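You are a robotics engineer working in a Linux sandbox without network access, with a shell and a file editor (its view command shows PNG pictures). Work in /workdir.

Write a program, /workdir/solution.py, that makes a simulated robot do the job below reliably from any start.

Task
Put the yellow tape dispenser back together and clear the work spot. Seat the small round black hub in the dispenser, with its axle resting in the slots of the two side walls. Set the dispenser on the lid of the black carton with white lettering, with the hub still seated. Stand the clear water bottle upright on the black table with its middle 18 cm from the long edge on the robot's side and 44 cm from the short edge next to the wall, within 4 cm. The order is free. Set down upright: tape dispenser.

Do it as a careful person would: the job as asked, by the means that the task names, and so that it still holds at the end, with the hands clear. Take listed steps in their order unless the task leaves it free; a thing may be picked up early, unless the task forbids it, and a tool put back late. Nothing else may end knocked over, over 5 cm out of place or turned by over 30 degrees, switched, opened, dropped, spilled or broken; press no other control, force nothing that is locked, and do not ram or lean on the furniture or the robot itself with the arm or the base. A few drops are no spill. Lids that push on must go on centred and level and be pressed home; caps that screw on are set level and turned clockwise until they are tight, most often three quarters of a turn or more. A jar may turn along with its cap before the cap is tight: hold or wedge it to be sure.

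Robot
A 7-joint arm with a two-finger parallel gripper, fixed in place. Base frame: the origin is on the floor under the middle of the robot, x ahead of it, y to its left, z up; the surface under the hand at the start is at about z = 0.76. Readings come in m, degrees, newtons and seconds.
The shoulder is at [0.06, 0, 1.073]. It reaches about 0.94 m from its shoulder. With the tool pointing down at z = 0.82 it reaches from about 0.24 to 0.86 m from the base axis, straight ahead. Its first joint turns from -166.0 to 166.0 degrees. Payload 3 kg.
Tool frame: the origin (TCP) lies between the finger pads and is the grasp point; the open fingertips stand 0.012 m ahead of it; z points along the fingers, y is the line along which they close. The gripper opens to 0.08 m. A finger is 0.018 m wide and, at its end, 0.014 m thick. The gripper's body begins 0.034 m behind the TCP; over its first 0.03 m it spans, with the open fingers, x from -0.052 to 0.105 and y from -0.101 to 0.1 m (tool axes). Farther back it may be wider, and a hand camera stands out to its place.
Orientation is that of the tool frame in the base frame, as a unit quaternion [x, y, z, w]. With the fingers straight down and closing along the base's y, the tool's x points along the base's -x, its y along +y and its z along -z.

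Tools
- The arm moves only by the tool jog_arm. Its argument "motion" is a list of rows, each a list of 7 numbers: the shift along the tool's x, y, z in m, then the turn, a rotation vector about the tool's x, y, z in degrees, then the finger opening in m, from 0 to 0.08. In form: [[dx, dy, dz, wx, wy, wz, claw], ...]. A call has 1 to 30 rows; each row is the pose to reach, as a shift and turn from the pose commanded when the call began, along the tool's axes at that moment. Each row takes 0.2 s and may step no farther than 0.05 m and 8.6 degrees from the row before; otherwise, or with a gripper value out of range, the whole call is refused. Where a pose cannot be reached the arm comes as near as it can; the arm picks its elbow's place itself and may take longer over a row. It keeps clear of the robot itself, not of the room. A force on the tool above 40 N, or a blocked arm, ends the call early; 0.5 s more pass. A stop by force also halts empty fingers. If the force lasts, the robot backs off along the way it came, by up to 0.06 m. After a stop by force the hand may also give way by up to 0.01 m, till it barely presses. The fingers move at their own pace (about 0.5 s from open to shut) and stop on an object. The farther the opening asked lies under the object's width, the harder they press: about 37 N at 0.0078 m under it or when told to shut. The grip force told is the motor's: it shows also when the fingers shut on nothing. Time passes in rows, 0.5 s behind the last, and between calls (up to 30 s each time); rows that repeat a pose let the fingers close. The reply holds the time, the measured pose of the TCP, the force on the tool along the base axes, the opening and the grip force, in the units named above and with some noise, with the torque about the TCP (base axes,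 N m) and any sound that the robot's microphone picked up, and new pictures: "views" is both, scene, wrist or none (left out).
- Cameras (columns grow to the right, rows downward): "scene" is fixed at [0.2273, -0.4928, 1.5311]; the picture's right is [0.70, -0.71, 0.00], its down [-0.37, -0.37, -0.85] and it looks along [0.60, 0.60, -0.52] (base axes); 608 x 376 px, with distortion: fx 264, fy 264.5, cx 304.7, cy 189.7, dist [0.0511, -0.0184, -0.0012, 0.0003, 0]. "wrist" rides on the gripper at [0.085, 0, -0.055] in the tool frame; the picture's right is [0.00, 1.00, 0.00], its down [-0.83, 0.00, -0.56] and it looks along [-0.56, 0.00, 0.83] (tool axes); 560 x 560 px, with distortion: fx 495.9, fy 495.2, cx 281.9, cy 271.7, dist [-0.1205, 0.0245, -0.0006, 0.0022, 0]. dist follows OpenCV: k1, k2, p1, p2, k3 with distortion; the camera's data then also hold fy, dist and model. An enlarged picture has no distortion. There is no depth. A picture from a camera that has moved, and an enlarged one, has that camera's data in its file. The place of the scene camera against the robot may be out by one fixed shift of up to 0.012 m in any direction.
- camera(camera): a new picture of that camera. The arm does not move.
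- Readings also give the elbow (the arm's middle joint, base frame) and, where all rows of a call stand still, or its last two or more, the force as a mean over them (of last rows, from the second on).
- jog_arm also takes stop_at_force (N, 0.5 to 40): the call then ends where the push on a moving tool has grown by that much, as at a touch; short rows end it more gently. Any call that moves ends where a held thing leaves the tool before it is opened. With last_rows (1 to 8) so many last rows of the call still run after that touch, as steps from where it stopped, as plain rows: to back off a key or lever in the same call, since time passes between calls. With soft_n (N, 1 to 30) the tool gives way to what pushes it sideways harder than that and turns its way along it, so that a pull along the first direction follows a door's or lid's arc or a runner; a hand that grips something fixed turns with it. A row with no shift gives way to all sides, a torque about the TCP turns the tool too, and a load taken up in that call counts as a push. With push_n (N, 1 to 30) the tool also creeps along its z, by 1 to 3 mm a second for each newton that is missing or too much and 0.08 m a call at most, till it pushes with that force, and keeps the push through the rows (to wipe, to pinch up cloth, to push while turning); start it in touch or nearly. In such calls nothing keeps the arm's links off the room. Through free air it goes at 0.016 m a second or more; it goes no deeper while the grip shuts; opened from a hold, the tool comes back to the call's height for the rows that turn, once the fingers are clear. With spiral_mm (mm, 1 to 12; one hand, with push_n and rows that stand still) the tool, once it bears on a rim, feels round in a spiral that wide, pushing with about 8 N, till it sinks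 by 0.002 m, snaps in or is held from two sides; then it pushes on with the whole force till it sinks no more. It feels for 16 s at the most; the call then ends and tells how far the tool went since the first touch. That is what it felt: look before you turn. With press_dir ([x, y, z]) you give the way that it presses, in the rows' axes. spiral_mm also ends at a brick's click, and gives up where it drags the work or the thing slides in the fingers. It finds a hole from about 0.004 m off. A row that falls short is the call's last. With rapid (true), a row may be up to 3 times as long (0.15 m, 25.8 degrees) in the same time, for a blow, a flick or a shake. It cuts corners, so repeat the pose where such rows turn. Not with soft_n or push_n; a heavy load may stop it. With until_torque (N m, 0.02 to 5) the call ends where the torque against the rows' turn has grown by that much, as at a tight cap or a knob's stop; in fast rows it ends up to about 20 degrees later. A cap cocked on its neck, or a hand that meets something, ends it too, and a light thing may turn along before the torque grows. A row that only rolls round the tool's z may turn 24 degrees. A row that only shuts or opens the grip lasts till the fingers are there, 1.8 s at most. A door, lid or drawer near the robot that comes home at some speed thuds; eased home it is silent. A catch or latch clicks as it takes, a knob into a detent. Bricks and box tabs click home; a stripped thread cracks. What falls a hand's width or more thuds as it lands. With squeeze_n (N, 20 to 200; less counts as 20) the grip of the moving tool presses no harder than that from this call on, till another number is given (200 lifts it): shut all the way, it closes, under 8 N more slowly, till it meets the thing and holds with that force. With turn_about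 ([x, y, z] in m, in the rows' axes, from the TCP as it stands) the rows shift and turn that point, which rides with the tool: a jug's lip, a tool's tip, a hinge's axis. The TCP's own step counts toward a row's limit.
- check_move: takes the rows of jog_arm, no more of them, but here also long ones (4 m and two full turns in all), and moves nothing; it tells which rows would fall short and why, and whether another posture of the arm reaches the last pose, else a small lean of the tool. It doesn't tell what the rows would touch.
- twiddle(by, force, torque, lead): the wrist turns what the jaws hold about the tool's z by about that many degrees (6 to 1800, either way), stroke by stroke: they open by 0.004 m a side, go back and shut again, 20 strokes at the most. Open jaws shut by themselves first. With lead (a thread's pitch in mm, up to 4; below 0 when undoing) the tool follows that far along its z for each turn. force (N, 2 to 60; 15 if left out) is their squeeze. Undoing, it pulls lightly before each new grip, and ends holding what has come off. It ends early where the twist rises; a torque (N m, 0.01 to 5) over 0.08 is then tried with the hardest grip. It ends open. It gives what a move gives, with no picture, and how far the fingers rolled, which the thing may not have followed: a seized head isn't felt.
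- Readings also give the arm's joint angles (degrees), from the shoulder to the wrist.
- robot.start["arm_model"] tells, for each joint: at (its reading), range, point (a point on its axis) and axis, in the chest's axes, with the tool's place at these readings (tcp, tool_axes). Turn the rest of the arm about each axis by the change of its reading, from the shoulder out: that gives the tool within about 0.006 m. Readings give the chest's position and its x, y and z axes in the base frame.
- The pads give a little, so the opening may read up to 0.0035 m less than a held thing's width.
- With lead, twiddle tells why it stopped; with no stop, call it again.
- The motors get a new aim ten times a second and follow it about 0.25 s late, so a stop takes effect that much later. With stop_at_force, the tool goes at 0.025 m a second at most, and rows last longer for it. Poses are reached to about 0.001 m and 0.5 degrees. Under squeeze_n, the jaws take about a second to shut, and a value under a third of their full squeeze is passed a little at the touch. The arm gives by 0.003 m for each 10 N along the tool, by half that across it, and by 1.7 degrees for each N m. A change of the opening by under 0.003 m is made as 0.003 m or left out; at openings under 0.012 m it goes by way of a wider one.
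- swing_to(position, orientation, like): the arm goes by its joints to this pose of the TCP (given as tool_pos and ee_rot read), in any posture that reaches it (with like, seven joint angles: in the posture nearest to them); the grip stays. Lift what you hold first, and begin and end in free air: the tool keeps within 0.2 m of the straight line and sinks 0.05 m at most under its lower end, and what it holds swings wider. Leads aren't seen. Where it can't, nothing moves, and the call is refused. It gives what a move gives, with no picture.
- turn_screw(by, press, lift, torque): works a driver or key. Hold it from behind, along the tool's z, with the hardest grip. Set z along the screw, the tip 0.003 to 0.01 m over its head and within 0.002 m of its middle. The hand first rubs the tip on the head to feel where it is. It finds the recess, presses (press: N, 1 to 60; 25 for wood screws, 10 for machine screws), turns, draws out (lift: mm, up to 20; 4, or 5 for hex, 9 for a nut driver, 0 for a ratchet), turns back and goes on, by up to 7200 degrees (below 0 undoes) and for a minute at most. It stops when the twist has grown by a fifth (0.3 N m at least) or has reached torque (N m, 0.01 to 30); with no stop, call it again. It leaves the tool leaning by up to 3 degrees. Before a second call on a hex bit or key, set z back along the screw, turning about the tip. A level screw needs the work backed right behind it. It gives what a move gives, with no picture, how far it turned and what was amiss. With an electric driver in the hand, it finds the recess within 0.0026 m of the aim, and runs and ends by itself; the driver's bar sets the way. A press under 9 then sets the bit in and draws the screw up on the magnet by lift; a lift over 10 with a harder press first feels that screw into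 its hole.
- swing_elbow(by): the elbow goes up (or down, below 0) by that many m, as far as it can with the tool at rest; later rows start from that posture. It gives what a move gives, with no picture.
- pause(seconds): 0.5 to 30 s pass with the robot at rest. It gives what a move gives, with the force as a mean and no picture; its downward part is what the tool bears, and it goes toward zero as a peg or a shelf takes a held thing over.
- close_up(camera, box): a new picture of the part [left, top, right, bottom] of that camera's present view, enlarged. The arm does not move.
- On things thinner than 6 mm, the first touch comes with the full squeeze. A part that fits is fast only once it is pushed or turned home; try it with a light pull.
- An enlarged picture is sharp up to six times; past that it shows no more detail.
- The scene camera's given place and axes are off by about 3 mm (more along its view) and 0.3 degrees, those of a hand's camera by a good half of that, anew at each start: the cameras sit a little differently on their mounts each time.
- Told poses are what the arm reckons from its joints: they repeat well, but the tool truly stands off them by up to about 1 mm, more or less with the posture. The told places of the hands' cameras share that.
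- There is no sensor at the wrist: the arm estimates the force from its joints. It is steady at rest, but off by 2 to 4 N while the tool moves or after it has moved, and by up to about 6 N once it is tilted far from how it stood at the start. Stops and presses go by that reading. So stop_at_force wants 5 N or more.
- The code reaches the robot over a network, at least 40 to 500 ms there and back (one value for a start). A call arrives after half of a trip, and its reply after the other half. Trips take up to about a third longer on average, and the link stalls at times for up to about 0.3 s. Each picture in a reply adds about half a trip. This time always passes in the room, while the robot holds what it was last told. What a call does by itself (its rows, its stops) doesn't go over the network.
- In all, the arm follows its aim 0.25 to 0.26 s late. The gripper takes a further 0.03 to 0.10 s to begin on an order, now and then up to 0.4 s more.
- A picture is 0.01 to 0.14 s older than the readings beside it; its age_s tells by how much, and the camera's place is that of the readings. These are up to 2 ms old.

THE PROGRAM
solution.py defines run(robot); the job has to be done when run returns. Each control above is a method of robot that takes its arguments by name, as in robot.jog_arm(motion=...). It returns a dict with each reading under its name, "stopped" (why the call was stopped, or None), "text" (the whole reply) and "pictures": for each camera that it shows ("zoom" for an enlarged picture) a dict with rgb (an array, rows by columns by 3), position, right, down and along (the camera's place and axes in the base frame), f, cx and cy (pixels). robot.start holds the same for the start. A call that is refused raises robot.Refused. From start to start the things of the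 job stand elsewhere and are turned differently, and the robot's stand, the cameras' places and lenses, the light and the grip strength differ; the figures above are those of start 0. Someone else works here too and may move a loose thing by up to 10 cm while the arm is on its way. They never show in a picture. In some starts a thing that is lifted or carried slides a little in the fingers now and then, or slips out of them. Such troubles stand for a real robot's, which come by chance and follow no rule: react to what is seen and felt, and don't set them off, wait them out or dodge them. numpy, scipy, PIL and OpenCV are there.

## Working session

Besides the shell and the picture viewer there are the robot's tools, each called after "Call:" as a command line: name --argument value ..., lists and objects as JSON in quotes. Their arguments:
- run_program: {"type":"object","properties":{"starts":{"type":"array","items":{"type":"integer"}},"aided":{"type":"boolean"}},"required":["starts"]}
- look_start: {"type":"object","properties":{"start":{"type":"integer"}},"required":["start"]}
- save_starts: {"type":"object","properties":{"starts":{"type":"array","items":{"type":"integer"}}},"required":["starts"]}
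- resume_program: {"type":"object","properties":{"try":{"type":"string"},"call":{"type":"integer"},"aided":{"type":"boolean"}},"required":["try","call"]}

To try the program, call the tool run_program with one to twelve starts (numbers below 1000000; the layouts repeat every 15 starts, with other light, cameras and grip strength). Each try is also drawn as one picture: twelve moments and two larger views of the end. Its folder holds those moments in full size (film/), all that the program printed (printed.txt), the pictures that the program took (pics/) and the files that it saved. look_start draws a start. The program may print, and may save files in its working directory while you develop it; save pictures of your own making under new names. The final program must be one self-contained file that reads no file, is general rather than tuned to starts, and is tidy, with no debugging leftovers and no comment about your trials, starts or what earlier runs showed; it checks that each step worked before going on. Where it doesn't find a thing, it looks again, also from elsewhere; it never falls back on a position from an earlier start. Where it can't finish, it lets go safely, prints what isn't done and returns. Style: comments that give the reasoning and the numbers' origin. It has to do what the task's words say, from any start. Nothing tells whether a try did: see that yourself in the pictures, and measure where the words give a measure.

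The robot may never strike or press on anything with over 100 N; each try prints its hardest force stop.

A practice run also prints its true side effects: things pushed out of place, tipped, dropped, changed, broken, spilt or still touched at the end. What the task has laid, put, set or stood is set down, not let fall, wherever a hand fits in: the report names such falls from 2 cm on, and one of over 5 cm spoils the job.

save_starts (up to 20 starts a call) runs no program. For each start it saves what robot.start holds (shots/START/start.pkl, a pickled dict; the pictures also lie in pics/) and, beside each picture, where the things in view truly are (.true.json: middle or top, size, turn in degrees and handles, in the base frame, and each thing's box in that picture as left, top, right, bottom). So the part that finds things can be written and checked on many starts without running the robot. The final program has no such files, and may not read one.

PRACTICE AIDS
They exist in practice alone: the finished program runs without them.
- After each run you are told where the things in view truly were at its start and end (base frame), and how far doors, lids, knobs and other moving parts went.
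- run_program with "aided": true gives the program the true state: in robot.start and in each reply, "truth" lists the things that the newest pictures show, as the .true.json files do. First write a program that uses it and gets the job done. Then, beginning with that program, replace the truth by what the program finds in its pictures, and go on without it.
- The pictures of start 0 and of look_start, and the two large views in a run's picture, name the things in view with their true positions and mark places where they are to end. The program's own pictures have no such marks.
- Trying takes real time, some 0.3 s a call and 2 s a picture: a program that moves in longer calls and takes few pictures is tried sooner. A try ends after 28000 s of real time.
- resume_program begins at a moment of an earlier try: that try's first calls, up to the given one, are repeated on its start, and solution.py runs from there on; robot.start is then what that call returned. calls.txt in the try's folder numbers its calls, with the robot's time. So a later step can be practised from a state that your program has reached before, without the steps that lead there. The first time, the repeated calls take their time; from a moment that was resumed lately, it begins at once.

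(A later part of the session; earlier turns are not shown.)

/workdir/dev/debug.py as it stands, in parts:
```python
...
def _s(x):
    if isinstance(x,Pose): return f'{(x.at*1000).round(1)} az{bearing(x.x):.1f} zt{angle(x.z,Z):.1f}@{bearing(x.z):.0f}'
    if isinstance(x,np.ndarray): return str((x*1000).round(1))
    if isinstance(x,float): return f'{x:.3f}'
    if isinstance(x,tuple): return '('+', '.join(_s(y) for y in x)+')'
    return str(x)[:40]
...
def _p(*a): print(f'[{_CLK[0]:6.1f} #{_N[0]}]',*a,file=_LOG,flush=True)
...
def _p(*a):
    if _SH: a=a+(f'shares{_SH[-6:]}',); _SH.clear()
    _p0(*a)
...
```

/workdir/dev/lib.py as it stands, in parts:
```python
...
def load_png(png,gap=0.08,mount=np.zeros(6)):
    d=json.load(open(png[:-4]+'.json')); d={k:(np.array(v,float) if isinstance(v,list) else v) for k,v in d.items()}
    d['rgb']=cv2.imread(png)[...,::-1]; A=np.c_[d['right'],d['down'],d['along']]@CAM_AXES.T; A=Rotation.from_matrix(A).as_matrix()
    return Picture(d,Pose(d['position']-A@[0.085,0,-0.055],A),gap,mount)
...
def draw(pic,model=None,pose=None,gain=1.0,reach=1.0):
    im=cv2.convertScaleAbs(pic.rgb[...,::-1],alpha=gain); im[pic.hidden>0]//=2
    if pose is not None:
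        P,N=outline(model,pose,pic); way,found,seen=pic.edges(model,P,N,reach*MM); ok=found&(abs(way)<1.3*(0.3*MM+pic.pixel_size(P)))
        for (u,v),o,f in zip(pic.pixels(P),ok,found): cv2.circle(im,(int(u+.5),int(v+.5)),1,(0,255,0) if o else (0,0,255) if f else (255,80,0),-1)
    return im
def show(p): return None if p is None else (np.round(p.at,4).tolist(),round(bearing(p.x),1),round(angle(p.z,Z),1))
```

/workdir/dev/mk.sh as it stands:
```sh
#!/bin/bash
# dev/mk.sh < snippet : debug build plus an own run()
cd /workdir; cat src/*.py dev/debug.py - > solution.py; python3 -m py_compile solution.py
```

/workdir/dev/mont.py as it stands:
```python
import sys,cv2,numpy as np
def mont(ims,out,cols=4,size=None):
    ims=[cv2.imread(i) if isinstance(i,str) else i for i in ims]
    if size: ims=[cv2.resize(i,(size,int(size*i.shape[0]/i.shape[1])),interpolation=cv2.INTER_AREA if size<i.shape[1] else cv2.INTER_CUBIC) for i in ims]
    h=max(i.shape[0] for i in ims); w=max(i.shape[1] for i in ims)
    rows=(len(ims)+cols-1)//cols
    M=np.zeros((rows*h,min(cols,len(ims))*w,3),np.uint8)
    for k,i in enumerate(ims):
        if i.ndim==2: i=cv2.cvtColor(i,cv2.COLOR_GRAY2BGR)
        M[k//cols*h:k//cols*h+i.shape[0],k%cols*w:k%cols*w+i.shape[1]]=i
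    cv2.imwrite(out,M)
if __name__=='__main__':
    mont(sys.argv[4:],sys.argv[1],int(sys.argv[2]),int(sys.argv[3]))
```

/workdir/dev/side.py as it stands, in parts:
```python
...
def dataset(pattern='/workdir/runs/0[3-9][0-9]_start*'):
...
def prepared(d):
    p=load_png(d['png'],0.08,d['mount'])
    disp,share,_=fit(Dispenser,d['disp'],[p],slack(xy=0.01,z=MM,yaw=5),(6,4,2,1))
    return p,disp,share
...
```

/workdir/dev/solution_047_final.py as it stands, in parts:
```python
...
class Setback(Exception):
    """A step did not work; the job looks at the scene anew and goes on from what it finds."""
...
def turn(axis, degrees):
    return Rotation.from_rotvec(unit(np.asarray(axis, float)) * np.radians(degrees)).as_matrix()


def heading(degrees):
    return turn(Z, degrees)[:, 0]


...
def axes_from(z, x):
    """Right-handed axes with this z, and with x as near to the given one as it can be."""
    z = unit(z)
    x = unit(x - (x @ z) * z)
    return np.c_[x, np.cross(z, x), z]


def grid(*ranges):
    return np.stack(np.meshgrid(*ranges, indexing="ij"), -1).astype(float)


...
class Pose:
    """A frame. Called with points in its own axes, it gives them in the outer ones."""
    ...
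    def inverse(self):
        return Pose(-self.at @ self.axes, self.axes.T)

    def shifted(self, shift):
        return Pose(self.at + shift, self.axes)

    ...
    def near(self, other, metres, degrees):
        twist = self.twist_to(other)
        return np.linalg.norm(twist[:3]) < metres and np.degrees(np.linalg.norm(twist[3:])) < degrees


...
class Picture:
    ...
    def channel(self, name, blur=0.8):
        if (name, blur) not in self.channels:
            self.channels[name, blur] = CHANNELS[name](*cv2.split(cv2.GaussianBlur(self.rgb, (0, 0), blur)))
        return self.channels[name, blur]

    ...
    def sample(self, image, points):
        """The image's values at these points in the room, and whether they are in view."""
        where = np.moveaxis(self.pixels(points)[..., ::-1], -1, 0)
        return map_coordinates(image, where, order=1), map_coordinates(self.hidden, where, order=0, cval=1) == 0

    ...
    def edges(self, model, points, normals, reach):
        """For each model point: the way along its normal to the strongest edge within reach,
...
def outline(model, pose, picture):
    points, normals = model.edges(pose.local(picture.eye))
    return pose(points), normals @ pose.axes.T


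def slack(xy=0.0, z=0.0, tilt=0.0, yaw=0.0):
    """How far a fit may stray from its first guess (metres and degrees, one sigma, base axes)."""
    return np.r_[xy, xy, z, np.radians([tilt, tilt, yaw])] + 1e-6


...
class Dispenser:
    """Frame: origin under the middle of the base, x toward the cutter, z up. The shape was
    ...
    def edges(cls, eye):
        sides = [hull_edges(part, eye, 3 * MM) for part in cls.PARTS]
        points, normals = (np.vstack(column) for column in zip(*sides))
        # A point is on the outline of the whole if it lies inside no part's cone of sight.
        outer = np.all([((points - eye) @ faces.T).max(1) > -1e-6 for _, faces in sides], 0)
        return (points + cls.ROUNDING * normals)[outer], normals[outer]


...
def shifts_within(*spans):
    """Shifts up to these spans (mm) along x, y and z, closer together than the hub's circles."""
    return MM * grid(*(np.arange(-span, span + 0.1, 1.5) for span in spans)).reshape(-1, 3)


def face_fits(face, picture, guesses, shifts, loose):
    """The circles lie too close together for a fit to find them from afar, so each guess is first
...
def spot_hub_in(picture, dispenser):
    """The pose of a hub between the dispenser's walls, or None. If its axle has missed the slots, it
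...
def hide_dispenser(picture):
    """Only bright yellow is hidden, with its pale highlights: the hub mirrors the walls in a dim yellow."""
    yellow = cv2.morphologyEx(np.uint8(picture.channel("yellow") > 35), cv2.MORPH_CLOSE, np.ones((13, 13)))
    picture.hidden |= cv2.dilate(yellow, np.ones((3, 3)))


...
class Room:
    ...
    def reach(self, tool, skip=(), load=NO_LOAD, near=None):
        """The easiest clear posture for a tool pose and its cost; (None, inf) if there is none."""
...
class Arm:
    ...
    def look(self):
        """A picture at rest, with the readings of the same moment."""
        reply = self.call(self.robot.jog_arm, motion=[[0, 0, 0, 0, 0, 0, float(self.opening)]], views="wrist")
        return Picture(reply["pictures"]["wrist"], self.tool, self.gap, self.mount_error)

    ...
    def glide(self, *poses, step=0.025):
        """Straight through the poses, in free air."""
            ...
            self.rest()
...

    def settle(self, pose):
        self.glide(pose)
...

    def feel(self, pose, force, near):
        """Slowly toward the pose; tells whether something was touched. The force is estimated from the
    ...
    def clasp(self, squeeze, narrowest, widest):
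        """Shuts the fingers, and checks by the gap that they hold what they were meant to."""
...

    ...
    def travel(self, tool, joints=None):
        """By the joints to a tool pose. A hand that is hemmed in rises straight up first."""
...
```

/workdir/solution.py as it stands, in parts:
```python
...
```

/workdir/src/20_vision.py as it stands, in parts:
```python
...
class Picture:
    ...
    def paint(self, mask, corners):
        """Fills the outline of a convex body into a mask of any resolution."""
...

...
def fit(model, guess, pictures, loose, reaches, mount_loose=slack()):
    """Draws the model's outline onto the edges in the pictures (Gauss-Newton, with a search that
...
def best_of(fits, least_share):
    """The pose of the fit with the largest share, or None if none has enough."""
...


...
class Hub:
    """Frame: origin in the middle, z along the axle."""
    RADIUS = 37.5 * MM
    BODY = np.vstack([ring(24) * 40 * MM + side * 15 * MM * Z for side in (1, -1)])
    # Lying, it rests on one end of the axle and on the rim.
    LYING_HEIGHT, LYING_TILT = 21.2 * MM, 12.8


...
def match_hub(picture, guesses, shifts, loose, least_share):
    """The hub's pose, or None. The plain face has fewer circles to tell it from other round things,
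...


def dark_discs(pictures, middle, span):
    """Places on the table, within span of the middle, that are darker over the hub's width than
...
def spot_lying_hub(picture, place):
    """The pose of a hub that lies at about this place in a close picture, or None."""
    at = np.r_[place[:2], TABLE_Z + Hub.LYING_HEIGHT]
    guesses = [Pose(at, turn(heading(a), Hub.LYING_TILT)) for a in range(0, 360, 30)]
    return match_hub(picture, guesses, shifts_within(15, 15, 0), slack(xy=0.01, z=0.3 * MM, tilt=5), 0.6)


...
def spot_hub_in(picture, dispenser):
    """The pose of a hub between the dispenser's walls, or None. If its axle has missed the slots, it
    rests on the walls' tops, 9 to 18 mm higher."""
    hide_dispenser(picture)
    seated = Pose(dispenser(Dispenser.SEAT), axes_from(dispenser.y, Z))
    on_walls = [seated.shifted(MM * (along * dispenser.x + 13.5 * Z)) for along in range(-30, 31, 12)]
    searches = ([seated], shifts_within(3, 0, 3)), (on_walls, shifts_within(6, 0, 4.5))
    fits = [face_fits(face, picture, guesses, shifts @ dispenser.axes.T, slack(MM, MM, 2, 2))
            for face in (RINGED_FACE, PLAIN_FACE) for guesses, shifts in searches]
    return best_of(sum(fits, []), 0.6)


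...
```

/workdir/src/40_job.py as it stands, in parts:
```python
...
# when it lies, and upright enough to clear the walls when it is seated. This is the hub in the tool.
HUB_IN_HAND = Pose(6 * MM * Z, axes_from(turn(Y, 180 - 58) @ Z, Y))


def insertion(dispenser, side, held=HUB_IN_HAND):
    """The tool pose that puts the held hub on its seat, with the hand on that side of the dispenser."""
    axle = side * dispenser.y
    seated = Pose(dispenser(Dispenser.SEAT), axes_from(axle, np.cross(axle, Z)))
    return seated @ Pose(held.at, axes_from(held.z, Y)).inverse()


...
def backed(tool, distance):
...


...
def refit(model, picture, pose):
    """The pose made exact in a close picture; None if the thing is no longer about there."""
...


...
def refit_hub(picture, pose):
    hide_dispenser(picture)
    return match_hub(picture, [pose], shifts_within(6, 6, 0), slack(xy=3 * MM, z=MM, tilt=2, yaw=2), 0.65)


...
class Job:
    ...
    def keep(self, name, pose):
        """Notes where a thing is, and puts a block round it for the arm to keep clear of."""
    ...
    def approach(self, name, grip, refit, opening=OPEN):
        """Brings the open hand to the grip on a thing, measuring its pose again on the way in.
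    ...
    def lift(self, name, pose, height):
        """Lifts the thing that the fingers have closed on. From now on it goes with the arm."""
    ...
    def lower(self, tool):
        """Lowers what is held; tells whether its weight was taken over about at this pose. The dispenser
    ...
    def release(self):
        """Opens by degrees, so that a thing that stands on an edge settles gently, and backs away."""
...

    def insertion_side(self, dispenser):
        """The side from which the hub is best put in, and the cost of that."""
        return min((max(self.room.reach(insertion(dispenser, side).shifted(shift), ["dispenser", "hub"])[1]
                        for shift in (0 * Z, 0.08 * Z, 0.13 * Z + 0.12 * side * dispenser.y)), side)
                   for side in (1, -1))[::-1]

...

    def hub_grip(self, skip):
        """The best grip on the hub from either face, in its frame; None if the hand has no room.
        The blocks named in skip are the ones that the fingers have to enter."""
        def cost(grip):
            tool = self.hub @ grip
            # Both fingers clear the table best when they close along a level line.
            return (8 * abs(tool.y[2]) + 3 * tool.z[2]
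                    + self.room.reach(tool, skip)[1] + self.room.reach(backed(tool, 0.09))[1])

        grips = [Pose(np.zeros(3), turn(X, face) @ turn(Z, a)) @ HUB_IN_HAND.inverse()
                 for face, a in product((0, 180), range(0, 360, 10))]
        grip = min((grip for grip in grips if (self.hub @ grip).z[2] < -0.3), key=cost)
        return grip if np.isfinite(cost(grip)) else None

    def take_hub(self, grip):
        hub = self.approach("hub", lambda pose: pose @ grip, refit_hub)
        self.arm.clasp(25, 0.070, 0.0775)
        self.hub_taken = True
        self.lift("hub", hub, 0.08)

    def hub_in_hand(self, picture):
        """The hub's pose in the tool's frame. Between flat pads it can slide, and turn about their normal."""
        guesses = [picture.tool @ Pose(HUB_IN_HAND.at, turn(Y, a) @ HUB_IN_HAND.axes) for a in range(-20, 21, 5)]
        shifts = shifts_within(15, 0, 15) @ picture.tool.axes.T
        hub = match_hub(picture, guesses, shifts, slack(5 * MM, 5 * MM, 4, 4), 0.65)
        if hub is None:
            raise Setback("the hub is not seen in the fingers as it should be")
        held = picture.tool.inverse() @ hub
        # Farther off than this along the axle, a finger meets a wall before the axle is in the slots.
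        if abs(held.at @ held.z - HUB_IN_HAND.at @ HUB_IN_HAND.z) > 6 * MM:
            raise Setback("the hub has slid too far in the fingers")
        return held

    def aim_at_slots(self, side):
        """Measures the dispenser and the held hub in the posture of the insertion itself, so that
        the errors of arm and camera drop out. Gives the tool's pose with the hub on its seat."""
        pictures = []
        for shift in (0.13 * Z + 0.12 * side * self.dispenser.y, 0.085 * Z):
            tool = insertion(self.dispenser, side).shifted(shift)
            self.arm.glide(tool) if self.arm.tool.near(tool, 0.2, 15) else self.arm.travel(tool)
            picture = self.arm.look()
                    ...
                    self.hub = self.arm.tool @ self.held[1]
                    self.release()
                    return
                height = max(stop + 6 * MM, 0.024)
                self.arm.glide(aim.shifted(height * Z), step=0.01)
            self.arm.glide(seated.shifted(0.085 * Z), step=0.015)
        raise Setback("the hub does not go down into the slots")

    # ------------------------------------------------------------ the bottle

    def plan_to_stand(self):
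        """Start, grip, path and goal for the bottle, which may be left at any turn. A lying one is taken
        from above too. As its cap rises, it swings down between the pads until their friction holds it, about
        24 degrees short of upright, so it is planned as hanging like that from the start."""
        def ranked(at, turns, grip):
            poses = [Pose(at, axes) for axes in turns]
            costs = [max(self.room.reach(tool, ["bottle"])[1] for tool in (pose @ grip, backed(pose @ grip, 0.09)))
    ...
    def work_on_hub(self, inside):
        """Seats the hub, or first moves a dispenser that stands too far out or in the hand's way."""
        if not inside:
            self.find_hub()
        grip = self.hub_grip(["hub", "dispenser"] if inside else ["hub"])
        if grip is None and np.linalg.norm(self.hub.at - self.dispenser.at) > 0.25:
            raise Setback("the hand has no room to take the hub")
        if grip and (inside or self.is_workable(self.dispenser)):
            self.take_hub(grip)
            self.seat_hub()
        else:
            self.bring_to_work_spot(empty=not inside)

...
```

```bash
cd /workdir; cat dev/lib.py; ls dev/t1[0-7].py; grep -l spot_hub_in dev/*.py; cat dev/t12.py | head -50
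```

```text
import glob,json,pickle,time,sys,os
for _f in sorted(glob.glob('/workdir/src/*.py')): exec(compile(open(_f).read(),_f,'exec'))
from mont import mont
CAM_AXES=np.c_[[0,1,0],[-0.8258,0,-0.564],[-0.564,0,0.8258]]
def load_png(png,gap=0.08,mount=np.zeros(6)):
    d=json.load(open(png[:-4]+'.json')); d={k:(np.array(v,float) if isinstance(v,list) else v) for k,v in d.items()}
    d['rgb']=cv2.imread(png)[...,::-1]; A=np.c_[d['right'],d['down'],d['along']]@CAM_AXES.T; A=Rotation.from_matrix(A).as_matrix()
    return Picture(d,Pose(d['position']-A@[0.085,0,-0.055],A),gap,mount)
def load_run(run): return [load_png(f) for f in sorted(glob.glob(f'{run}/pics/*_wrist.png'))]
def load_pkl(f,gap=0.08,mount=np.zeros(6)):
    d=pickle.load(open(f,'rb')); return Picture(d['pic'],Pose(d['p'],d['R']),gap,mount)
def draw(pic,model=None,pose=None,gain=1.0,reach=1.0):
    im=cv2.convertScaleAbs(pic.rgb[...,::-1],alpha=gain); im[pic.hidden>0]//=2
    if pose is not None:
        P,N=outline(model,pose,pic); way,found,seen=pic.edges(model,P,N,reach*MM); ok=found&(abs(way)<1.3*(0.3*MM+pic.pixel_size(P)))
        for (u,v),o,f in zip(pic.pixels(P),ok,found): cv2.circle(im,(int(u+.5),int(v+.5)),1,(0,255,0) if o else (0,0,255) if f else (255,80,0),-1)
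    return im
def show(p): return None if p is None else (np.round(p.at,4).tolist(),round(bearing(p.x),1),round(angle(p.z,Z),1))
dev/t10.py
dev/t11.py
dev/t12.py
dev/t13.py
dev/t14.py
dev/t15.py
dev/t16.py
dev/t17.py
dev/side.py
dev/solution_042_debug.py
dev/solution_043_debug.py
dev/solution_047_final.py
dev/t10.py
dev/t11.py
dev/t8.py
from side import *
import lib
D=dataset('/workdir/runs/042_start*')
def shares(picture,dispenser):
    seated = Pose(dispenser(Dispenser.SEAT), axes_from(dispenser.y, Z))
    on_walls = [seated.shifted(MM * (along * dispenser.x + 13.5 * Z)) for along in range(-30, 31, 12)]
    out=[]
    for face in (PLAIN_FACE,RINGED_FACE):
        for guesses, spans in (([seated], (3, 0, 3)), (on_walls, (6, 0, 4.5))):
            f=max(face_fits(face, picture, guesses, shifts_within(*spans) @ dispenser.axes.T, slack(MM, MM, 2, 2)),key=lambda r:r[1])
            out.append((round(float(f[1]),2),(((dispenser.inverse()@f[0]).at-Dispenser.SEAT)*1e3).round().astype(int).tolist()))
    return out
res=dict(n=0,right=0,seat=0,wrong=0,none=0)
for d in D:
    p,disp,share=prepared(d); hide_dispenser(p)
    tag=d['png'].split('/')[3][9:]+'/'+d['png'].split('/')[-1][:-10]
    s=unit(p.eye-disp(Dispenser.SEAT))@disp.axes
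    o=shares(p,disp); print(tag,s.round(2),o)
    if abs(s[1])<0.35 or max(o)[0]<0.6: continue
    for x in (-20,-8,8,20,30):
        fake=disp.shifted(-MM*(x*disp.x+(15-0.15*x)*Z)); sh,e=max(shares(p,fake)); e=np.array(e); res['n']+=1
        k='none' if sh<=0.6 else 'seat' if np.linalg.norm(e)<6 else 'right' if np.linalg.norm(e-[x,0,17-0.15*x])<5 else 'wrong'
        res[k]+=1
        if k in('seat','wrong'): print('    ',k,x,sh,e)
print(res)
```

```bash
cd /workdir/dev; cat side.py; cat > t18.py <<'EOF'
from lib import *
mount=np.r_[np.array([1.55,1.05,0.89])*MM,np.radians([-0.1,-0.11,-0.06])]
ims=[]
for n in (135,138,142,153,157,160,171,174,178):
    p=load_png(f'/workdir/runs/047_start121/pics/{n}_wrist.png',mount=mount)
    d,share,_=fit(Dispenser,Pose([.635,-.291,.76],turn(Z,157)),[p],slack(xy=0.01,z=MM,yaw=5),(6,4,2,1))
    hide_dispenser(p)
    seated = Pose(d(Dispenser.SEAT), axes_from(d.y, Z))
    on_walls = [seated.shifted(MM * (along * d.x + 13.5 * Z)) for along in range(-30, 31, 12)]
    best=(0,)
    for face in (RINGED_FACE,PLAIN_FACE):
        for g,s in (([seated], shifts_within(3, 0, 3)), (on_walls, shifts_within(6, 0, 4.5))):
            for pose,sh,_ in face_fits(face,p,g,s@d.axes.T,slack(MM,MM,2,2)):
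                if sh>best[0]: best=sh,face,pose
    P,N=outline(best[1],best[2],p); way,found,seen=p.edges(best[1],P,N,0.6*MM)
    print(n,round(share,2),round(best[0],2),best[1] is RINGED_FACE,((d.inverse()@best[2]).at*1e3).round(),seen.sum(),found.sum())
    ims.append(draw(p,best[1],best[2],1.5,0.6))
mont([ims[2],ims[5],ims[8]],'/workdir/v/t18.png',3)
EOF
OMP_NUM_THREADS=1 python3 t18.py
```

```text
from lib import *
import re
def arr(s): return np.array([float(x) for x in s.split()])
def by_call(run):
    fs=sorted(glob.glob(run+'/pics/*_wrist.json'),key=lambda f:int(f.split('/')[-1].split('_')[0]))[1:]
    T=[(int(l.split()[0]),np.array(eval(l[l.index('p[')+1:l.index(']')+1]))) for l in open(run+'/trace.txt')]
    kind={int(l.split()[0]):l.split()[3] for l in open(run+'/calls.txt') if l[0].isdigit() or l.strip()[0].isdigit()}
    out={}; k=0
    for f in fs:
        d=json.load(open(f)); A=np.c_[d['right'],d['down'],d['along']]@CAM_AXES.T; at=np.array(d['position'])-A@[0.085,0,-0.055]
        for i in range(k,len(T)):
            if np.linalg.norm(T[i][1]-at)<0.004 and kind.get(T[i][0])=='jog_arm': out[T[i][0]]=f[:-5]+'.png'; k=i+1; break
    return out
def dataset(pattern='/workdir/runs/0[3-9][0-9]_start*'):
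    out=[]
    for run in sorted(glob.glob(pattern)):
        if not os.path.exists(run+'/log.txt'): continue
        L=open(run+'/log.txt').read(); m=re.search(r'end mount \[(.*?)\] \[(.*?)\]',L)
        if not m or '> survey' not in L: continue
        pics=by_call(run)
        mount=np.r_[arr(m[1])*1e-3,np.radians(arr(m[2]))]; last=None
        for l in L.splitlines():
            m=re.match(r'\[.*#(\d+)\]\s+find_dispenser \[(.*?)\] az(\S+)',l)
            if m: last=int(m[1]),Pose(arr(m[2])*1e-3,turn(Z,float(m[3])))
            m=re.match(r'\[.*#(\d+)\]\s+find_hub_in_dispenser (.*?)(?:\| true (\[.*?\]) (\S+) (\S+))?\s+shares',l)
            if m and last:
                for n in range(last[0],int(m[1])+1):
                    f=pics.get(n)
                    if f and n>last[0]: out.append(dict(png=f,mount=mount,disp=last[1],true=m[3] and np.array(eval(m[3])),said=m[2][:24]))
    return out
def prepared(d):
    p=load_png(d['png'],0.08,d['mount'])
    disp,share,_=fit(Dispenser,d['disp'],[p],slack(xy=0.01,z=MM,yaw=5),(6,4,2,1))
    return p,disp,share
def crop(p,at,size=260,gain=1.8,im=None):
    u,v=p.pixels(at).round().astype(int); im=cv2.convertScaleAbs(p.rgb[...,::-1],alpha=gain) if im is None else im
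    im=cv2.copyMakeBorder(im,size,size,size,size,0); return im[v+size//2:v+size//2+size,u+size//2:u+size//2+size].copy()
if __name__=='__main__':
    D=dataset(); print(len(D)); ims=[]
    for d in D:
        p,disp,share=prepared(d); im=crop(p,disp(Dispenser.SEAT),200); h=spot_hub_in(p,disp)
        tag=d['png'].split('/')[3][:3]+'_'+d['png'].split('/')[3][9:]+'/'+d['png'].split('/')[-1][:-10]
        im=np.ascontiguousarray(im); cv2.putText(im,tag,(2,12),0,0.45,(0,255,0) if h else (0,0,255),1); ims.append((h is None,im))
    bad=[i for b,i in ims if b]; good=[i for b,i in ims if not b]; print(len(bad),len(good))
    sel=bad[:36]+good[:12]; sel+=[sel[0]*0]*(-len(sel)%8)
    cv2.imwrite('/tmp/side.png',np.vstack([np.hstack(sel[k:k+8]) for k in range(0,len(sel),8)]))
135 0.94 0.1 True [-45.  -0.  91.] 39 4
138 0.94 0.4 False [-65.  -0.  81.] 50 21
142 0.92 0.63 True [-44.  -0.  82.] 35 25
153 0.94 0.11 True [-44.  -0.  91.] 38 4
157 0.94 0.41 False [-0. -0. 87.] 39 20
160 0.92 0.66 True [-44.  -0.  82.] 35 25
171 0.94 0.13 True [-45.  -0.  91.] 39 5
174 0.92 0.39 False [-0. -0. 88.] 41 19
178 0.92 0.63 True [-54.   0.  84.] 68 49
```

View /workdir/v/t18.png

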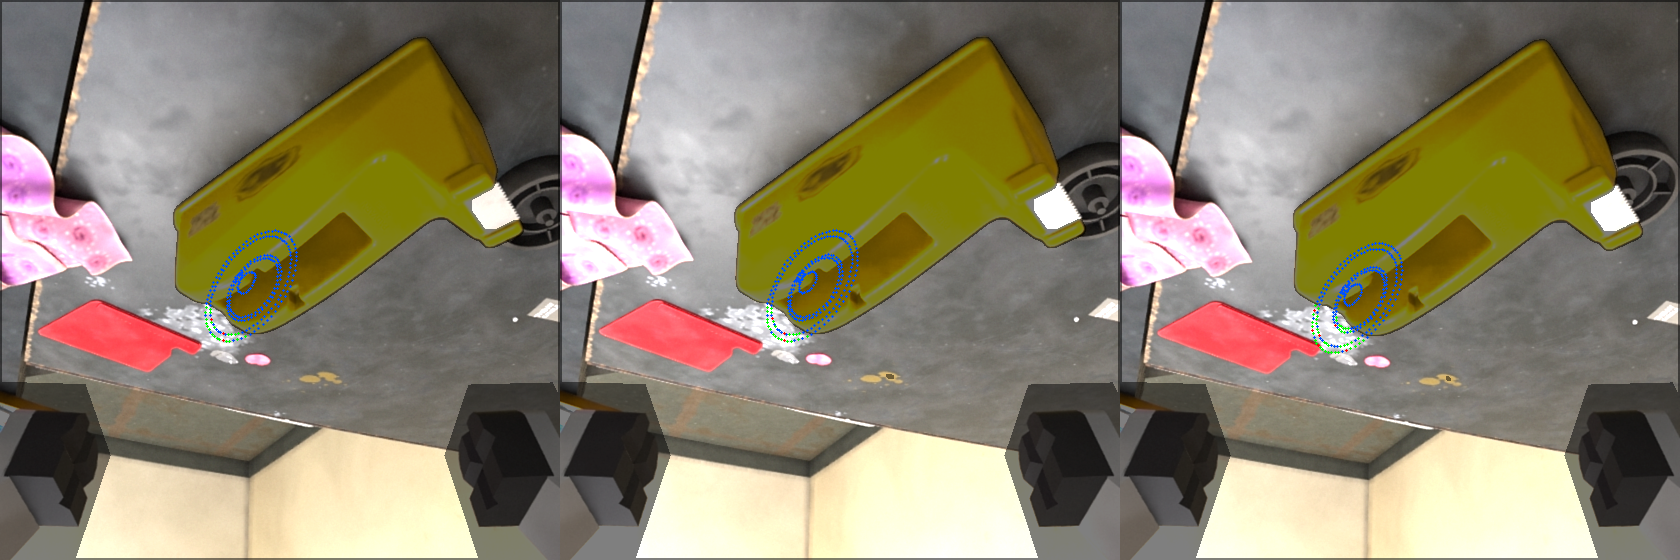

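```bash
cd /workdir/dev; cat > t19.py <<'EOF'
from side import *
from multiprocessing import Pool
D=dataset('/workdir/runs/04[1-8]_start*')
mount=np.r_[np.array([1.55,1.05,0.89])*MM,np.radians([-0.1,-0.11,-0.06])]
D+=[dict(png=f'/workdir/runs/047_start121/pics/{n}_wrist.png',mount=mount,disp=Pose([.635,-.291,.76],turn(Z,157)),true=None,said='EMPTY') for n in (135,138,142,153,157,160,171,174,178)]
def one(d):
    p,disp,share=prepared(d); h=spot_hub_in(p,disp)
    tag=d['png'].split('/')[3][:3]+'_'+d['png'].split('/')[3][9:]+'/'+d['png'].split('/')[-1][:-10]
    top=disp(Dispenser.SEAT+MM*grid((-12,0,12),[0],(20,26,32)).reshape(-1,3))
    free=p.sample(p.channel('light'),top)[1].mean()
    if h is None: return f'{tag} none free{free:.2f} {d["said"][:12]}'
    P,N=outline(RINGED_FACE,h,p); seen=p.edges(RINGED_FACE,P,N,0.6*MM)[2]
    top=h.at+MM*grid((-12,0,12),[0],(14,22,30)).reshape(-1,3)@disp.axes.T
    return f'{tag} FOUND seen {seen.sum()} freeseat{free:.2f} free{p.sample(p.channel("light"),top)[1].mean():.2f} {((disp.inverse()@h).at*1e3).round()} {d["said"][:12]}'
with Pool(4) as P: R=P.map(one,D)
print(len(R))
F=[r for r in R if 'FOUND' in r]; F.sort(key=lambda r:int(r.split()[3])); print('\n'.join(F[:22])); print(sorted(float(r.split()[5][4:]) for r in F)[:20])
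print('\n'.join(r for r in R if ' none' in r))
EOF
OMP_NUM_THREADS=1 python3 t19.py
```

```text
80
047_121/142 FOUND seen 35 freeseat0.00 free0.33 [-44.  -0.  82.] EMPTY
047_121/160 FOUND seen 35 freeseat0.00 free0.33 [-44.  -0.  82.] EMPTY
047_121/178 FOUND seen 68 freeseat0.00 free0.67 [-54.   0.  84.] EMPTY
042_90/171 FOUND seen 87 freeseat1.00 free1.00 [-34.  -0.  74.] [-34.4   0.1
043_108/153 FOUND seen 89 freeseat1.00 free1.00 [-34.  -0.  74.] [-34.   -0.1
043_110/155 FOUND seen 89 freeseat1.00 free1.00 [-33.  -0.  74.] [-33.1  -0.1
043_106/138 FOUND seen 90 freeseat1.00 free1.00 [-33.   0.  74.] [-33.3   0. 
043_115/141 FOUND seen 90 freeseat1.00 free1.00 [-34.   0.  74.] [-33.7   0. 
042_102/190 FOUND seen 91 freeseat1.00 free1.00 [-32.  -0.  75.] [-32.4  -0. 
042_96/133 FOUND seen 91 freeseat1.00 free1.00 [-33.   0.  75.] [-32.9   0.1
042_97/184 FOUND seen 91 freeseat1.00 free1.00 [-33.  -0.  74.] [-32.6   0.1
042_98/144 FOUND seen 91 freeseat1.00 free1.00 [-33.  -0.  74.] [-32.5   0.1
043_112/200 FOUND seen 91 freeseat1.00 free1.00 [-33.   0.  74.] [-33.2   0.1
043_118/199 FOUND seen 91 freeseat1.00 free1.00 [-33.  -0.  74.] [-33.2  -0.2
042_100/138 FOUND seen 92 freeseat1.00 free1.00 [-33.  -0.  75.] [-33.1   0.1
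042_101/138 FOUND seen 92 freeseat1.00 free1.00 [-34.  -0.  74.] [-33.6  -0.2
042_101/182 FOUND seen 92 freeseat1.00 free1.00 [-34.  -0.  74.] [-33.6   0. 
042_102/140 FOUND seen 92 freeseat1.00 free1.00 [-33.  -0.  74.] [-32.5   0. 
042_104/219 FOUND seen 92 freeseat1.00 free1.00 [-33.  -0.  74.] [-33.4  -0.1
042_90/127 FOUND seen 92 freeseat1.00 free1.00 [-35.   0.  75.] [-35.1   0.1
042_91/127 FOUND seen 92 freeseat1.00 free1.00 [-33.  -0.  74.] [-33.1   0.2
042_92/150 FOUND seen 92 freeseat1.00 free1.00 [-33.   0.  75.] [-32.9   0.1
[0.33, 0.33, 0.67, 1.0, 1.0, 1.0, 1.0, 1.0, 1.0, 1.0, 1.0, 1.0, 1.0, 1.0, 1.0, 1.0, 1.0, 1.0, 1.0, 1.0]
042_95/098 none free0.22 None
042_95/102 none free0.00 None
042_95/105 none free0.11 None
042_95/109 none free0.11 None
047_121/135 none free0.11 EMPTY
047_121/138 none free0.11 EMPTY
047_121/153 none free0.22 EMPTY
047_121/157 none free0.11 EMPTY
047_121/171 none free0.22 EMPTY
047_121/174 none free0.11 EMPTY
```

```bash
cd /workdir; python3 - <<'EOF'
import re
def sub(f,a,b):
    s=open(f).read(); assert s.count(a)==1,(f,a,s.count(a)); open(f,'w').write(s.replace(a,b))
V,J='src/20_vision.py','src/40_job.py'
sub(V,'''    # Lying, it rests on one end of the axle and on the rim.
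    LYING_HEIGHT, LYING_TILT = 21.2 * MM, 12.8
''','''    # Lying, it rests on one end of the axle and on the rim. After a fall it may also lie level, and lower.
    LYING_HEIGHT, LYING_TILT, LEVEL_HEIGHT = 21.2 * MM, 12.8, 6 * MM
''')
sub(V,'''    guesses = [Pose(at, turn(heading(a), Hub.LYING_TILT)) for a in range(0, 360, 30)]
''','''    guesses = [Pose(at, turn(heading(a), Hub.LYING_TILT)) for a in range(0, 360, 30)]
    guesses.append(Pose(np.r_[place[:2], TABLE_Z + Hub.LEVEL_HEIGHT]))
''')
sub(V,'''    rests on the walls' tops, 9 to 18 mm higher."""
''','''    rests on the walls' tops, 9 to 18 mm higher. Either way no yellow shows through its upper half."""
''')
sub(V,'''    fits = [face_fits(face, picture, guesses, shifts @ dispenser.axes.T, slack(MM, MM, 2, 2))
            for face in (RINGED_FACE, PLAIN_FACE) for guesses, shifts in searches]
    return best_of(sum(fits, []), 0.6)
''','''    upper_half = MM * grid((-12, 0, 12), [0], (14, 22, 30)).reshape(-1, 3) @ dispenser.axes.T
    fits = [(hub, share) for face, (guesses, shifts) in product((RINGED_FACE, PLAIN_FACE), searches)
            for hub, share, _ in face_fits(face, picture, guesses, shifts @ dispenser.axes.T, slack(MM, MM, 2, 2))
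            if picture.sample(picture.hidden, hub.at + upper_half)[1].mean() > 0.8]
    return best_of(fits, 0.6)
''')
sub(J,'''HUB_IN_HAND = Pose(6 * MM * Z, axes_from(turn(Y, 180 - 58) @ Z, Y))
''','''HUB_IN_HAND = Pose(6 * MM * Z, axes_from(turn(Y, 180 - 58) @ Z, Y))
# One that lies level is so low that the hand clears the table only at 45 degrees, and 8 mm farther up the rim.
LEVEL_HUB_IN_HAND = Pose(MM * np.array([-4, 0, 12.5]), axes_from(turn(Y, 180 - 45) @ Z, Y))
''')
sub(J,'def insertion(dispenser, side, held=HUB_IN_HAND):','def insertion(dispenser, side, held):')
sub(J,'shifts_within(6, 6, 0), slack(xy=3 * MM, z=MM, tilt=2, yaw=2)','shifts_within(18, 18, 0), slack(xy=3 * MM, z=MM, tilt=2, yaw=2)')
sub(J,'''    def insertion_side(self, dispenser):''','''    def insertion_side(self, dispenser, held=HUB_IN_HAND):''')
sub(J,'''        return min((max(self.room.reach(insertion(dispenser, side).shifted(shift), ["dispenser", "hub"])[1]''',
'''        return min((max(self.room.reach(insertion(dispenser, side, held).shifted(shift), ["dispenser", "hub"])[1]''')
s=open(J).read()
a=s.index('    def hub_grip(self, skip):'); b=s.index('    # ------------------------------------------------------------ the bottle')
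s=s[:a]+'''    def hub_grip(self, skip):
        """The best grip on the hub from either face, as the hub's pose, turned to suit, and its pose in
        the tool; None if the hand has no room. The fingers have to enter the blocks named in skip."""
        def cost(tool):
            # Both fingers clear the table best when they close along a level line.
            return (8 * abs(tool.y[2]) + 3 * tool.z[2]
                    + self.room.reach(tool, skip)[1] + self.room.reach(backed(tool, 0.09))[1])

        turned = [self.hub @ Pose(np.zeros(3), turn(X, face) @ turn(Z, a))
                  for face, a in product((0, 180), range(0, 360, 10))]
        for held in (HUB_IN_HAND, LEVEL_HUB_IN_HAND):
            tools = [hub @ held.inverse() for hub in turned]
            costs = [cost(tool) if tool.z[2] < -0.3 else np.inf for tool in tools]
            if np.isfinite(min(costs)):
                return turned[np.argmin(costs)], held
        return None

    def take_hub(self, hub, held):
        self.hub = hub
        hub = self.approach("hub", lambda pose: pose @ held.inverse(), refit_hub)
        self.arm.clasp(25, 0.070, 0.0775)
        self.hub_taken = True
        self.lift("hub", hub, 0.08)

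    def hub_in_hand(self, picture):
        """The hub's pose in the tool's frame. Between flat pads it can slide, and turn about their normal."""
        _, last = self.held
        guesses = [picture.tool @ Pose(last.at, turn(Y, a) @ last.axes) for a in range(-20, 21, 5)]
        shifts = shifts_within(21, 0, 21) @ picture.tool.axes.T
        hub = match_hub(picture, guesses, shifts, slack(5 * MM, 5 * MM, 4, 4), 0.65)
        if hub is None:
            raise Setback("the hub is not seen in the fingers as it should be")
        self.held = "hub", picture.tool.inverse() @ hub
        return self.held[1]

    def aim_at_slots(self, side):
        """Measures the dispenser and the held hub in the posture of the insertion itself, so that
        the errors of arm and camera drop out. Gives the tool's pose with the hub on its seat."""
        pictures = []
        for shift in (0.13 * Z + 0.12 * side * self.dispenser.y, 0.085 * Z):
            tool = insertion(self.dispenser, side, self.held[1]).shifted(shift)
            self.arm.glide(tool) if self.arm.tool.near(tool, 0.2, 15) else self.arm.travel(tool)
            picture = self.arm.look()
            held = self.hub_in_hand(picture)
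            picture.paint(picture.hidden, (picture.tool @ held)(Hub.BODY))
            pictures.append(picture)
            if not self.keep("dispenser", refit(Dispenser, picture, self.dispenser)):
                raise Setback("the dispenser is no longer where it was")
        dispenser, _, _ = fit(Dispenser, self.dispenser, pictures, slack(xy=3 * MM, z=MM, yaw=1), (2, 1, 1))
        # Across the walls is the line of sight; by touch, the gap's middle lies 1.1 mm farther than it looks.
        return insertion(dispenser, side, held).shifted(-1.1 * MM * side * dispenser.y)

    def seat_hub(self):
        """The held hub has 1.3 mm of play across the walls and 2 mm along them. If it lands on a wall,
        14 mm or more above its seat, it is lifted and tried that much aside. Within 11.5 mm, the axle is
        inside the slots. Where the hub sits out of place along its axle, a slanting finger meets a wall
        sooner; the walls then guide it the rest of the way, and it is taken and set down once more."""
        side, _ = self.insertion_side(self.dispenser, self.held[1])
        for spread in (MM, 2 * MM):
            seated = self.aim_at_slots(side)
            out = abs(self.held[1].at @ self.held[1].z - HUB_IN_HAND.at @ HUB_IN_HAND.z)
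            height = 0.056      # with the drum just above the walls
            for along, across in ((0, 0), (0, 1.3), (0, -1.3), (2, 0), (-2, 0)):
                aim = seated.shifted(spread * (along * self.dispenser.x + across * self.dispenser.y))
                self.arm.settle(aim.shifted(height * Z))
                self.arm.feel(aim.shifted(-4 * MM * Z), 7, near=max(9 * MM, 2 * out))
                stop = self.arm.tool.at[2] - seated.at[2]
                if stop < max(11.5 * MM, 2 * out):
                    self.hub = self.arm.tool @ self.held[1]
                    self.release()
                    if stop > 15 * MM:
                        self.fallen.add("hub")
                    return
                height = max(stop + 6 * MM, 0.024)
                self.arm.glide(aim.shifted(height * Z), step=0.01)
            self.arm.glide(seated.shifted(0.085 * Z), step=0.015)
        raise Setback("the hub does not go down into the slots")

'''+s[b:]
open(J,'w').write(s)
sub(J,'self.take_hub(grip)','self.take_hub(*grip)')
EOF
cd dev; OMP_NUM_THREADS=1 python3 t19.py | grep -c FOUND;  OMP_NUM_THREADS=1 python3 t19.py | grep EMPTY; cat > t20.py <<'EOF'
from lib import *
mount=np.r_[np.array([1.55,1.05,0.89])*MM,np.radians([-0.1,-0.11,-0.06])]
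for n in (83,131,150,168,185):
    p=load_png(f'/workdir/runs/047_start121/pics/{n:03d}_wrist.png',mount=mount)
    for disc in dark_discs([p],np.array([.57,-.15,.76]),0.2)[:2]:
        t=time.time(); h=spot_lying_hub(p,disc); print(n,disc.round(3),show(h),round(time.time()-t,2))
EOF
OMP_NUM_THREADS=1 python3 t20.py
```

```text
22
047_121/135 none free0.11 EMPTY
047_121/138 none free0.11 EMPTY
047_121/142 none free0.00 EMPTY
047_121/153 none free0.22 EMPTY
047_121/157 none free0.11 EMPTY
047_121/160 none free0.00 EMPTY
047_121/171 none free0.22 EMPTY
047_121/174 none free0.11 EMPTY
047_121/178 none free0.00 EMPTY
83 [ 0.568 -0.113  0.788] ([0.5641, -0.1155, 0.7811], np.float64(-0.7), np.float64(13.4)) 0.25
83 [ 0.712 -0.152  0.788] None 0.31
150 [ 0.58  -0.14   0.788] ([0.5805, -0.1386, 0.7659], np.float64(-0.0), np.float64(0.6)) 0.2
168 [ 0.547 -0.17   0.788] ([0.5626, -0.1684, 0.781], np.float64(-0.3), np.float64(8.1)) 0.22
185 [ 0.583 -0.185  0.788] ([0.5832, -0.1866, 0.766], np.float64(-0.0), np.float64(1.0)) 0.22
```

```bash
cd /workdir; cat > dev/resume_run.py <<'EOF'
_MOUNT={121:([1.55,1.05,0.89],[-0.1,-0.11,-0.06]),124:([-0.71,0.07,0.63],[0.08,-0.08,0.06])}
def resumed(robot,start):
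    job=Job(robot); m=_MOUNT[start]; job.arm.mount_error=np.r_[np.array(m[0])*MM,np.radians(m[1])]
    job.hub_taken=True; job.calibrate=lambda: None
    return job
def until_lid(job):
    def stop(*a): raise SystemExit
    job.bring_to_lid=stop
    try: job.run()
    except SystemExit: print('reached the carry to the lid')
EOF
cat >> dev/debug.py <<'EOF'
_rh=refit_hub
def refit_hub(picture,pose):
    r=_rh(picture,pose); t=_TRUTH.get('tape hub'); _p('  refit_hub',_s(r),t and (t['centre'],t['tilt'])); return r
EOF
(cat dev/resume_run.py; cat <<'EOF'
def run(robot):
    job=resumed(robot,121); job.arm.glide(job.arm.tool.shifted(0.1*Z)); until_lid(job)
EOF
) | dev/mk.sh
```

```text
(no output)
```

Call:
resume_program --try "047_start121" --call 103 --aided true

```text
start 121: the program ran to its end; ended at 324 s after 95 calls; force stops 0; side effects: none; picture: runs/060_start121/film.png
truly, at the start (base frame, m): tape hub middle [0.565, -0.115, 0.781], turned 120.0 degrees; dispenser hub seat top [0.876, 0.103, 0.796], turned -83.0 degrees; tape dispenser middle [0.842, 0.099, 0.811], turned -83.0 degrees; carton top top [0.719, 0.498, 1.034], turned 90.0 degrees; water bottle middle [0.722, 0.311, 0.878], turned 38.0 degrees; black work table top [0.61, -0.237, 0.76], turned 90.0 degrees
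truly, at the end (base frame, m): tape hub middle [0.665, -0.306, 0.833], turned 157.0 degrees; dispenser hub seat top [0.666, -0.304, 0.796], turned -112.0 degrees; tape dispenser middle [0.635, -0.292, 0.811], turned -112.0 degrees; carton top top [0.719, 0.498, 1.034], turned 90.0 degrees; water bottle middle [0.722, 0.311, 0.878], turned 38.0 degrees; bucket lid middle [0.406, 0.403, 1.038], turned 90.0 degrees; carton lid middle [0.719, 0.496, 1.033], turned to -0.0 degrees (shut 0.0, open 115.0); bottle cap middle [0.722, 0.311, 0.991], turned 38.0 degrees; berry filling pail lid middle [0.603, 0.502, 0.936], turned 82.0 degrees; decorating set carton middle [0.719, 0.498, 0.985], turned 90.0 degrees
truly, parts that move: carton lid turns from 0 (shut) to 115 (open) degrees: -0 at the start, -0 to -0 on the way, -0 at the end
reached the carry to the lid
```

```bash
cd /workdir; cut -c1-210 runs/060_start121/log.txt
```

```text
[ 162.9 #1] > survey
[ 192.0 #20]   find_lid [ 718.5  495.9 1033.5] az-0.2 zt0.0@135 | true [0.719, 0.498, 1.034] 90.0 None  shares[0.85, 0.33, 0.38, 0.88, 0.86, 0.76]
[ 192.0 #20]   survey None  
[ 199.1 #23]   find_dispenser [ 633.5 -291.2  760. ] az156.7 zt0.0@96 | true [0.635, -0.29, 0.811] -113.0 0  shares[0.97, 0.97, 0.7, 0.69, 0.1]
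[ 225.5 #35]   find_hub_in_dispenser None | true [0.572, -0.158, 0.766] 117.0 0  shares[0.38, 0.56, 0.37, 0.57, 0.57, 0.56]
[ 251.8 #48]   find_hub [ 580.4 -182.1  766. ] az-0.0 zt0.6@51 | true [0.581, -0.181, 0.766] 117.0 0  shares[0.44, 0.42, 0.49, 0.95, 0.75, 0.67]
[ 251.8 #48] > take_hub
[ 258.0 #53]   refit_hub [ 583.5 -186.2  766.6] az120.0 zt0.5@80 ([0.585, -0.186, 0.767], 0) shares[0.98]
[ 260.1 #55]   refit_hub [ 584.2 -185.9  767. ] az120.0 zt0.4@92 ([0.585, -0.186, 0.767], 0) shares[0.96]
[ 270.5 #63]    (moved tape hub [ 0.586 -0.187  0.766] -> [ 0.581 -0.186  0.781] 116.0 13 )
[ 271.7 #64]   feel False  | q[ -6  48  -5  93 -24  78 -27] gap 0.0801 F[-0.6 -0.6 -1. ] z 0.7788
[ 271.7 #64]   approach [ 584.2 -185.9  767. ] az120.0 zt0.4@92  
[ 274.9 #66]   clasp None  | q[ -6  48  -5  93 -24  78 -27] gap 0.0763 F[ 0.  -0.8 -1.1] z 0.7788
[ 277.0 #67]   take_hub None  
[ 277.0 #67] > seat_hub
[ 283.1 #70]   hub_in_hand [6.6 0.8 4.9] az93.1 zt125.6@5   shares[0.79, 0.83, 0.84]
[ 283.1 #70]   refit Dispenser [ 633.7 -293.4  759.7] az157.3 zt0.0@97 shares[0.88]
[ 286.2 #72]   hub_in_hand [9.7 1.2 3.8] az95.1 zt126.6@8   shares[0.85, 0.99, 0.98]
[ 286.2 #72]   refit Dispenser [ 633.4 -292.6  759.6] az157.6 zt0.0@106 shares[0.98]
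[ 286.2 #72]   aim_at_slots [ 668.2 -298.8  840.5] az-105.7 zt143.1@74 | true [0.635, -0.292, 0.811] -112.0 0  shares[0.92]
[ 298.1 #80]    stopped: stopped in row 17: the force on the tool changed by as much as was asked; the commanded pose now lies on the r [0.3, -1.0, 2.3] 0.0749
[ 300.4 #82]    stopped: stopped in row 3: the force on the tool changed by as much as was asked; the commanded pose now lies on the ro [-0.9, -2.4, 1.8] 0.0749
[ 301.6 #83]   feel True  | q[ -41   46    9   84   31   66 -126] gap 0.0749 F[-0.3 -2.3  1.5] z 0.8547
[ 302.9 #84]    (moved tape hub [ 0.666 -0.306  0.845] -> [ 0.665 -0.306  0.833] 157.0 90 )
[ 305.6 #86]   seat_hub None  
[ 311.1 #89]   find_dispenser [ 633.2 -292.8  759.7] az157.9 zt0.0@77 | true [0.635, -0.292, 0.811] -112.0 0  shares[0.92, 0.92, 0.54, 0.49]
[ 316.9 #92]   find_hub_in_dispenser [-33.6   0.1  73.6] az89.7 zt90.5@89 | true [0.665, -0.306, 0.833] 157.0 90  shares[0.24, 0.42, 0.96, 0.51, 0.29, 0.5]
[ 323.9 #95]   find_lid [ 718.9  495.8 1033.2] az-0.1 zt0.0@135 | true [0.719, 0.498, 1.034] 90.0 None  shares[0.85, 0.32, 0.4, 0.86, 0.85, 0.84]
[ 323.9 #95] Traceback (most recent call last):
  File "solution.py", line 1697, in _jobrun
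    try: _run(self)
         ~~~~^^^^^^
  File "solution.py", line 1625, in run
    dispenser_done = self.persist(self.work_on_dispenser, 14)
  File "solution.py", line 1611, in persist
    if work():
       ~~~~^^
  File "solution.py", line 1542, in work_on_dispenser
    self.bring_to_lid(*plan)
    ~~~~~~~~~~~~~~~~~^^^^^^^
  File "solution.py", line 1710, in stop
    def stop(*a): raise SystemExit
                  ^^^^^^^^^^^^^^^^
SystemExit

[ 323.9 #95] end mount [1.55 1.05 0.89] [-0.1  -0.11 -0.06] goal [0.40107235 0.15220372 0.76      ]
```

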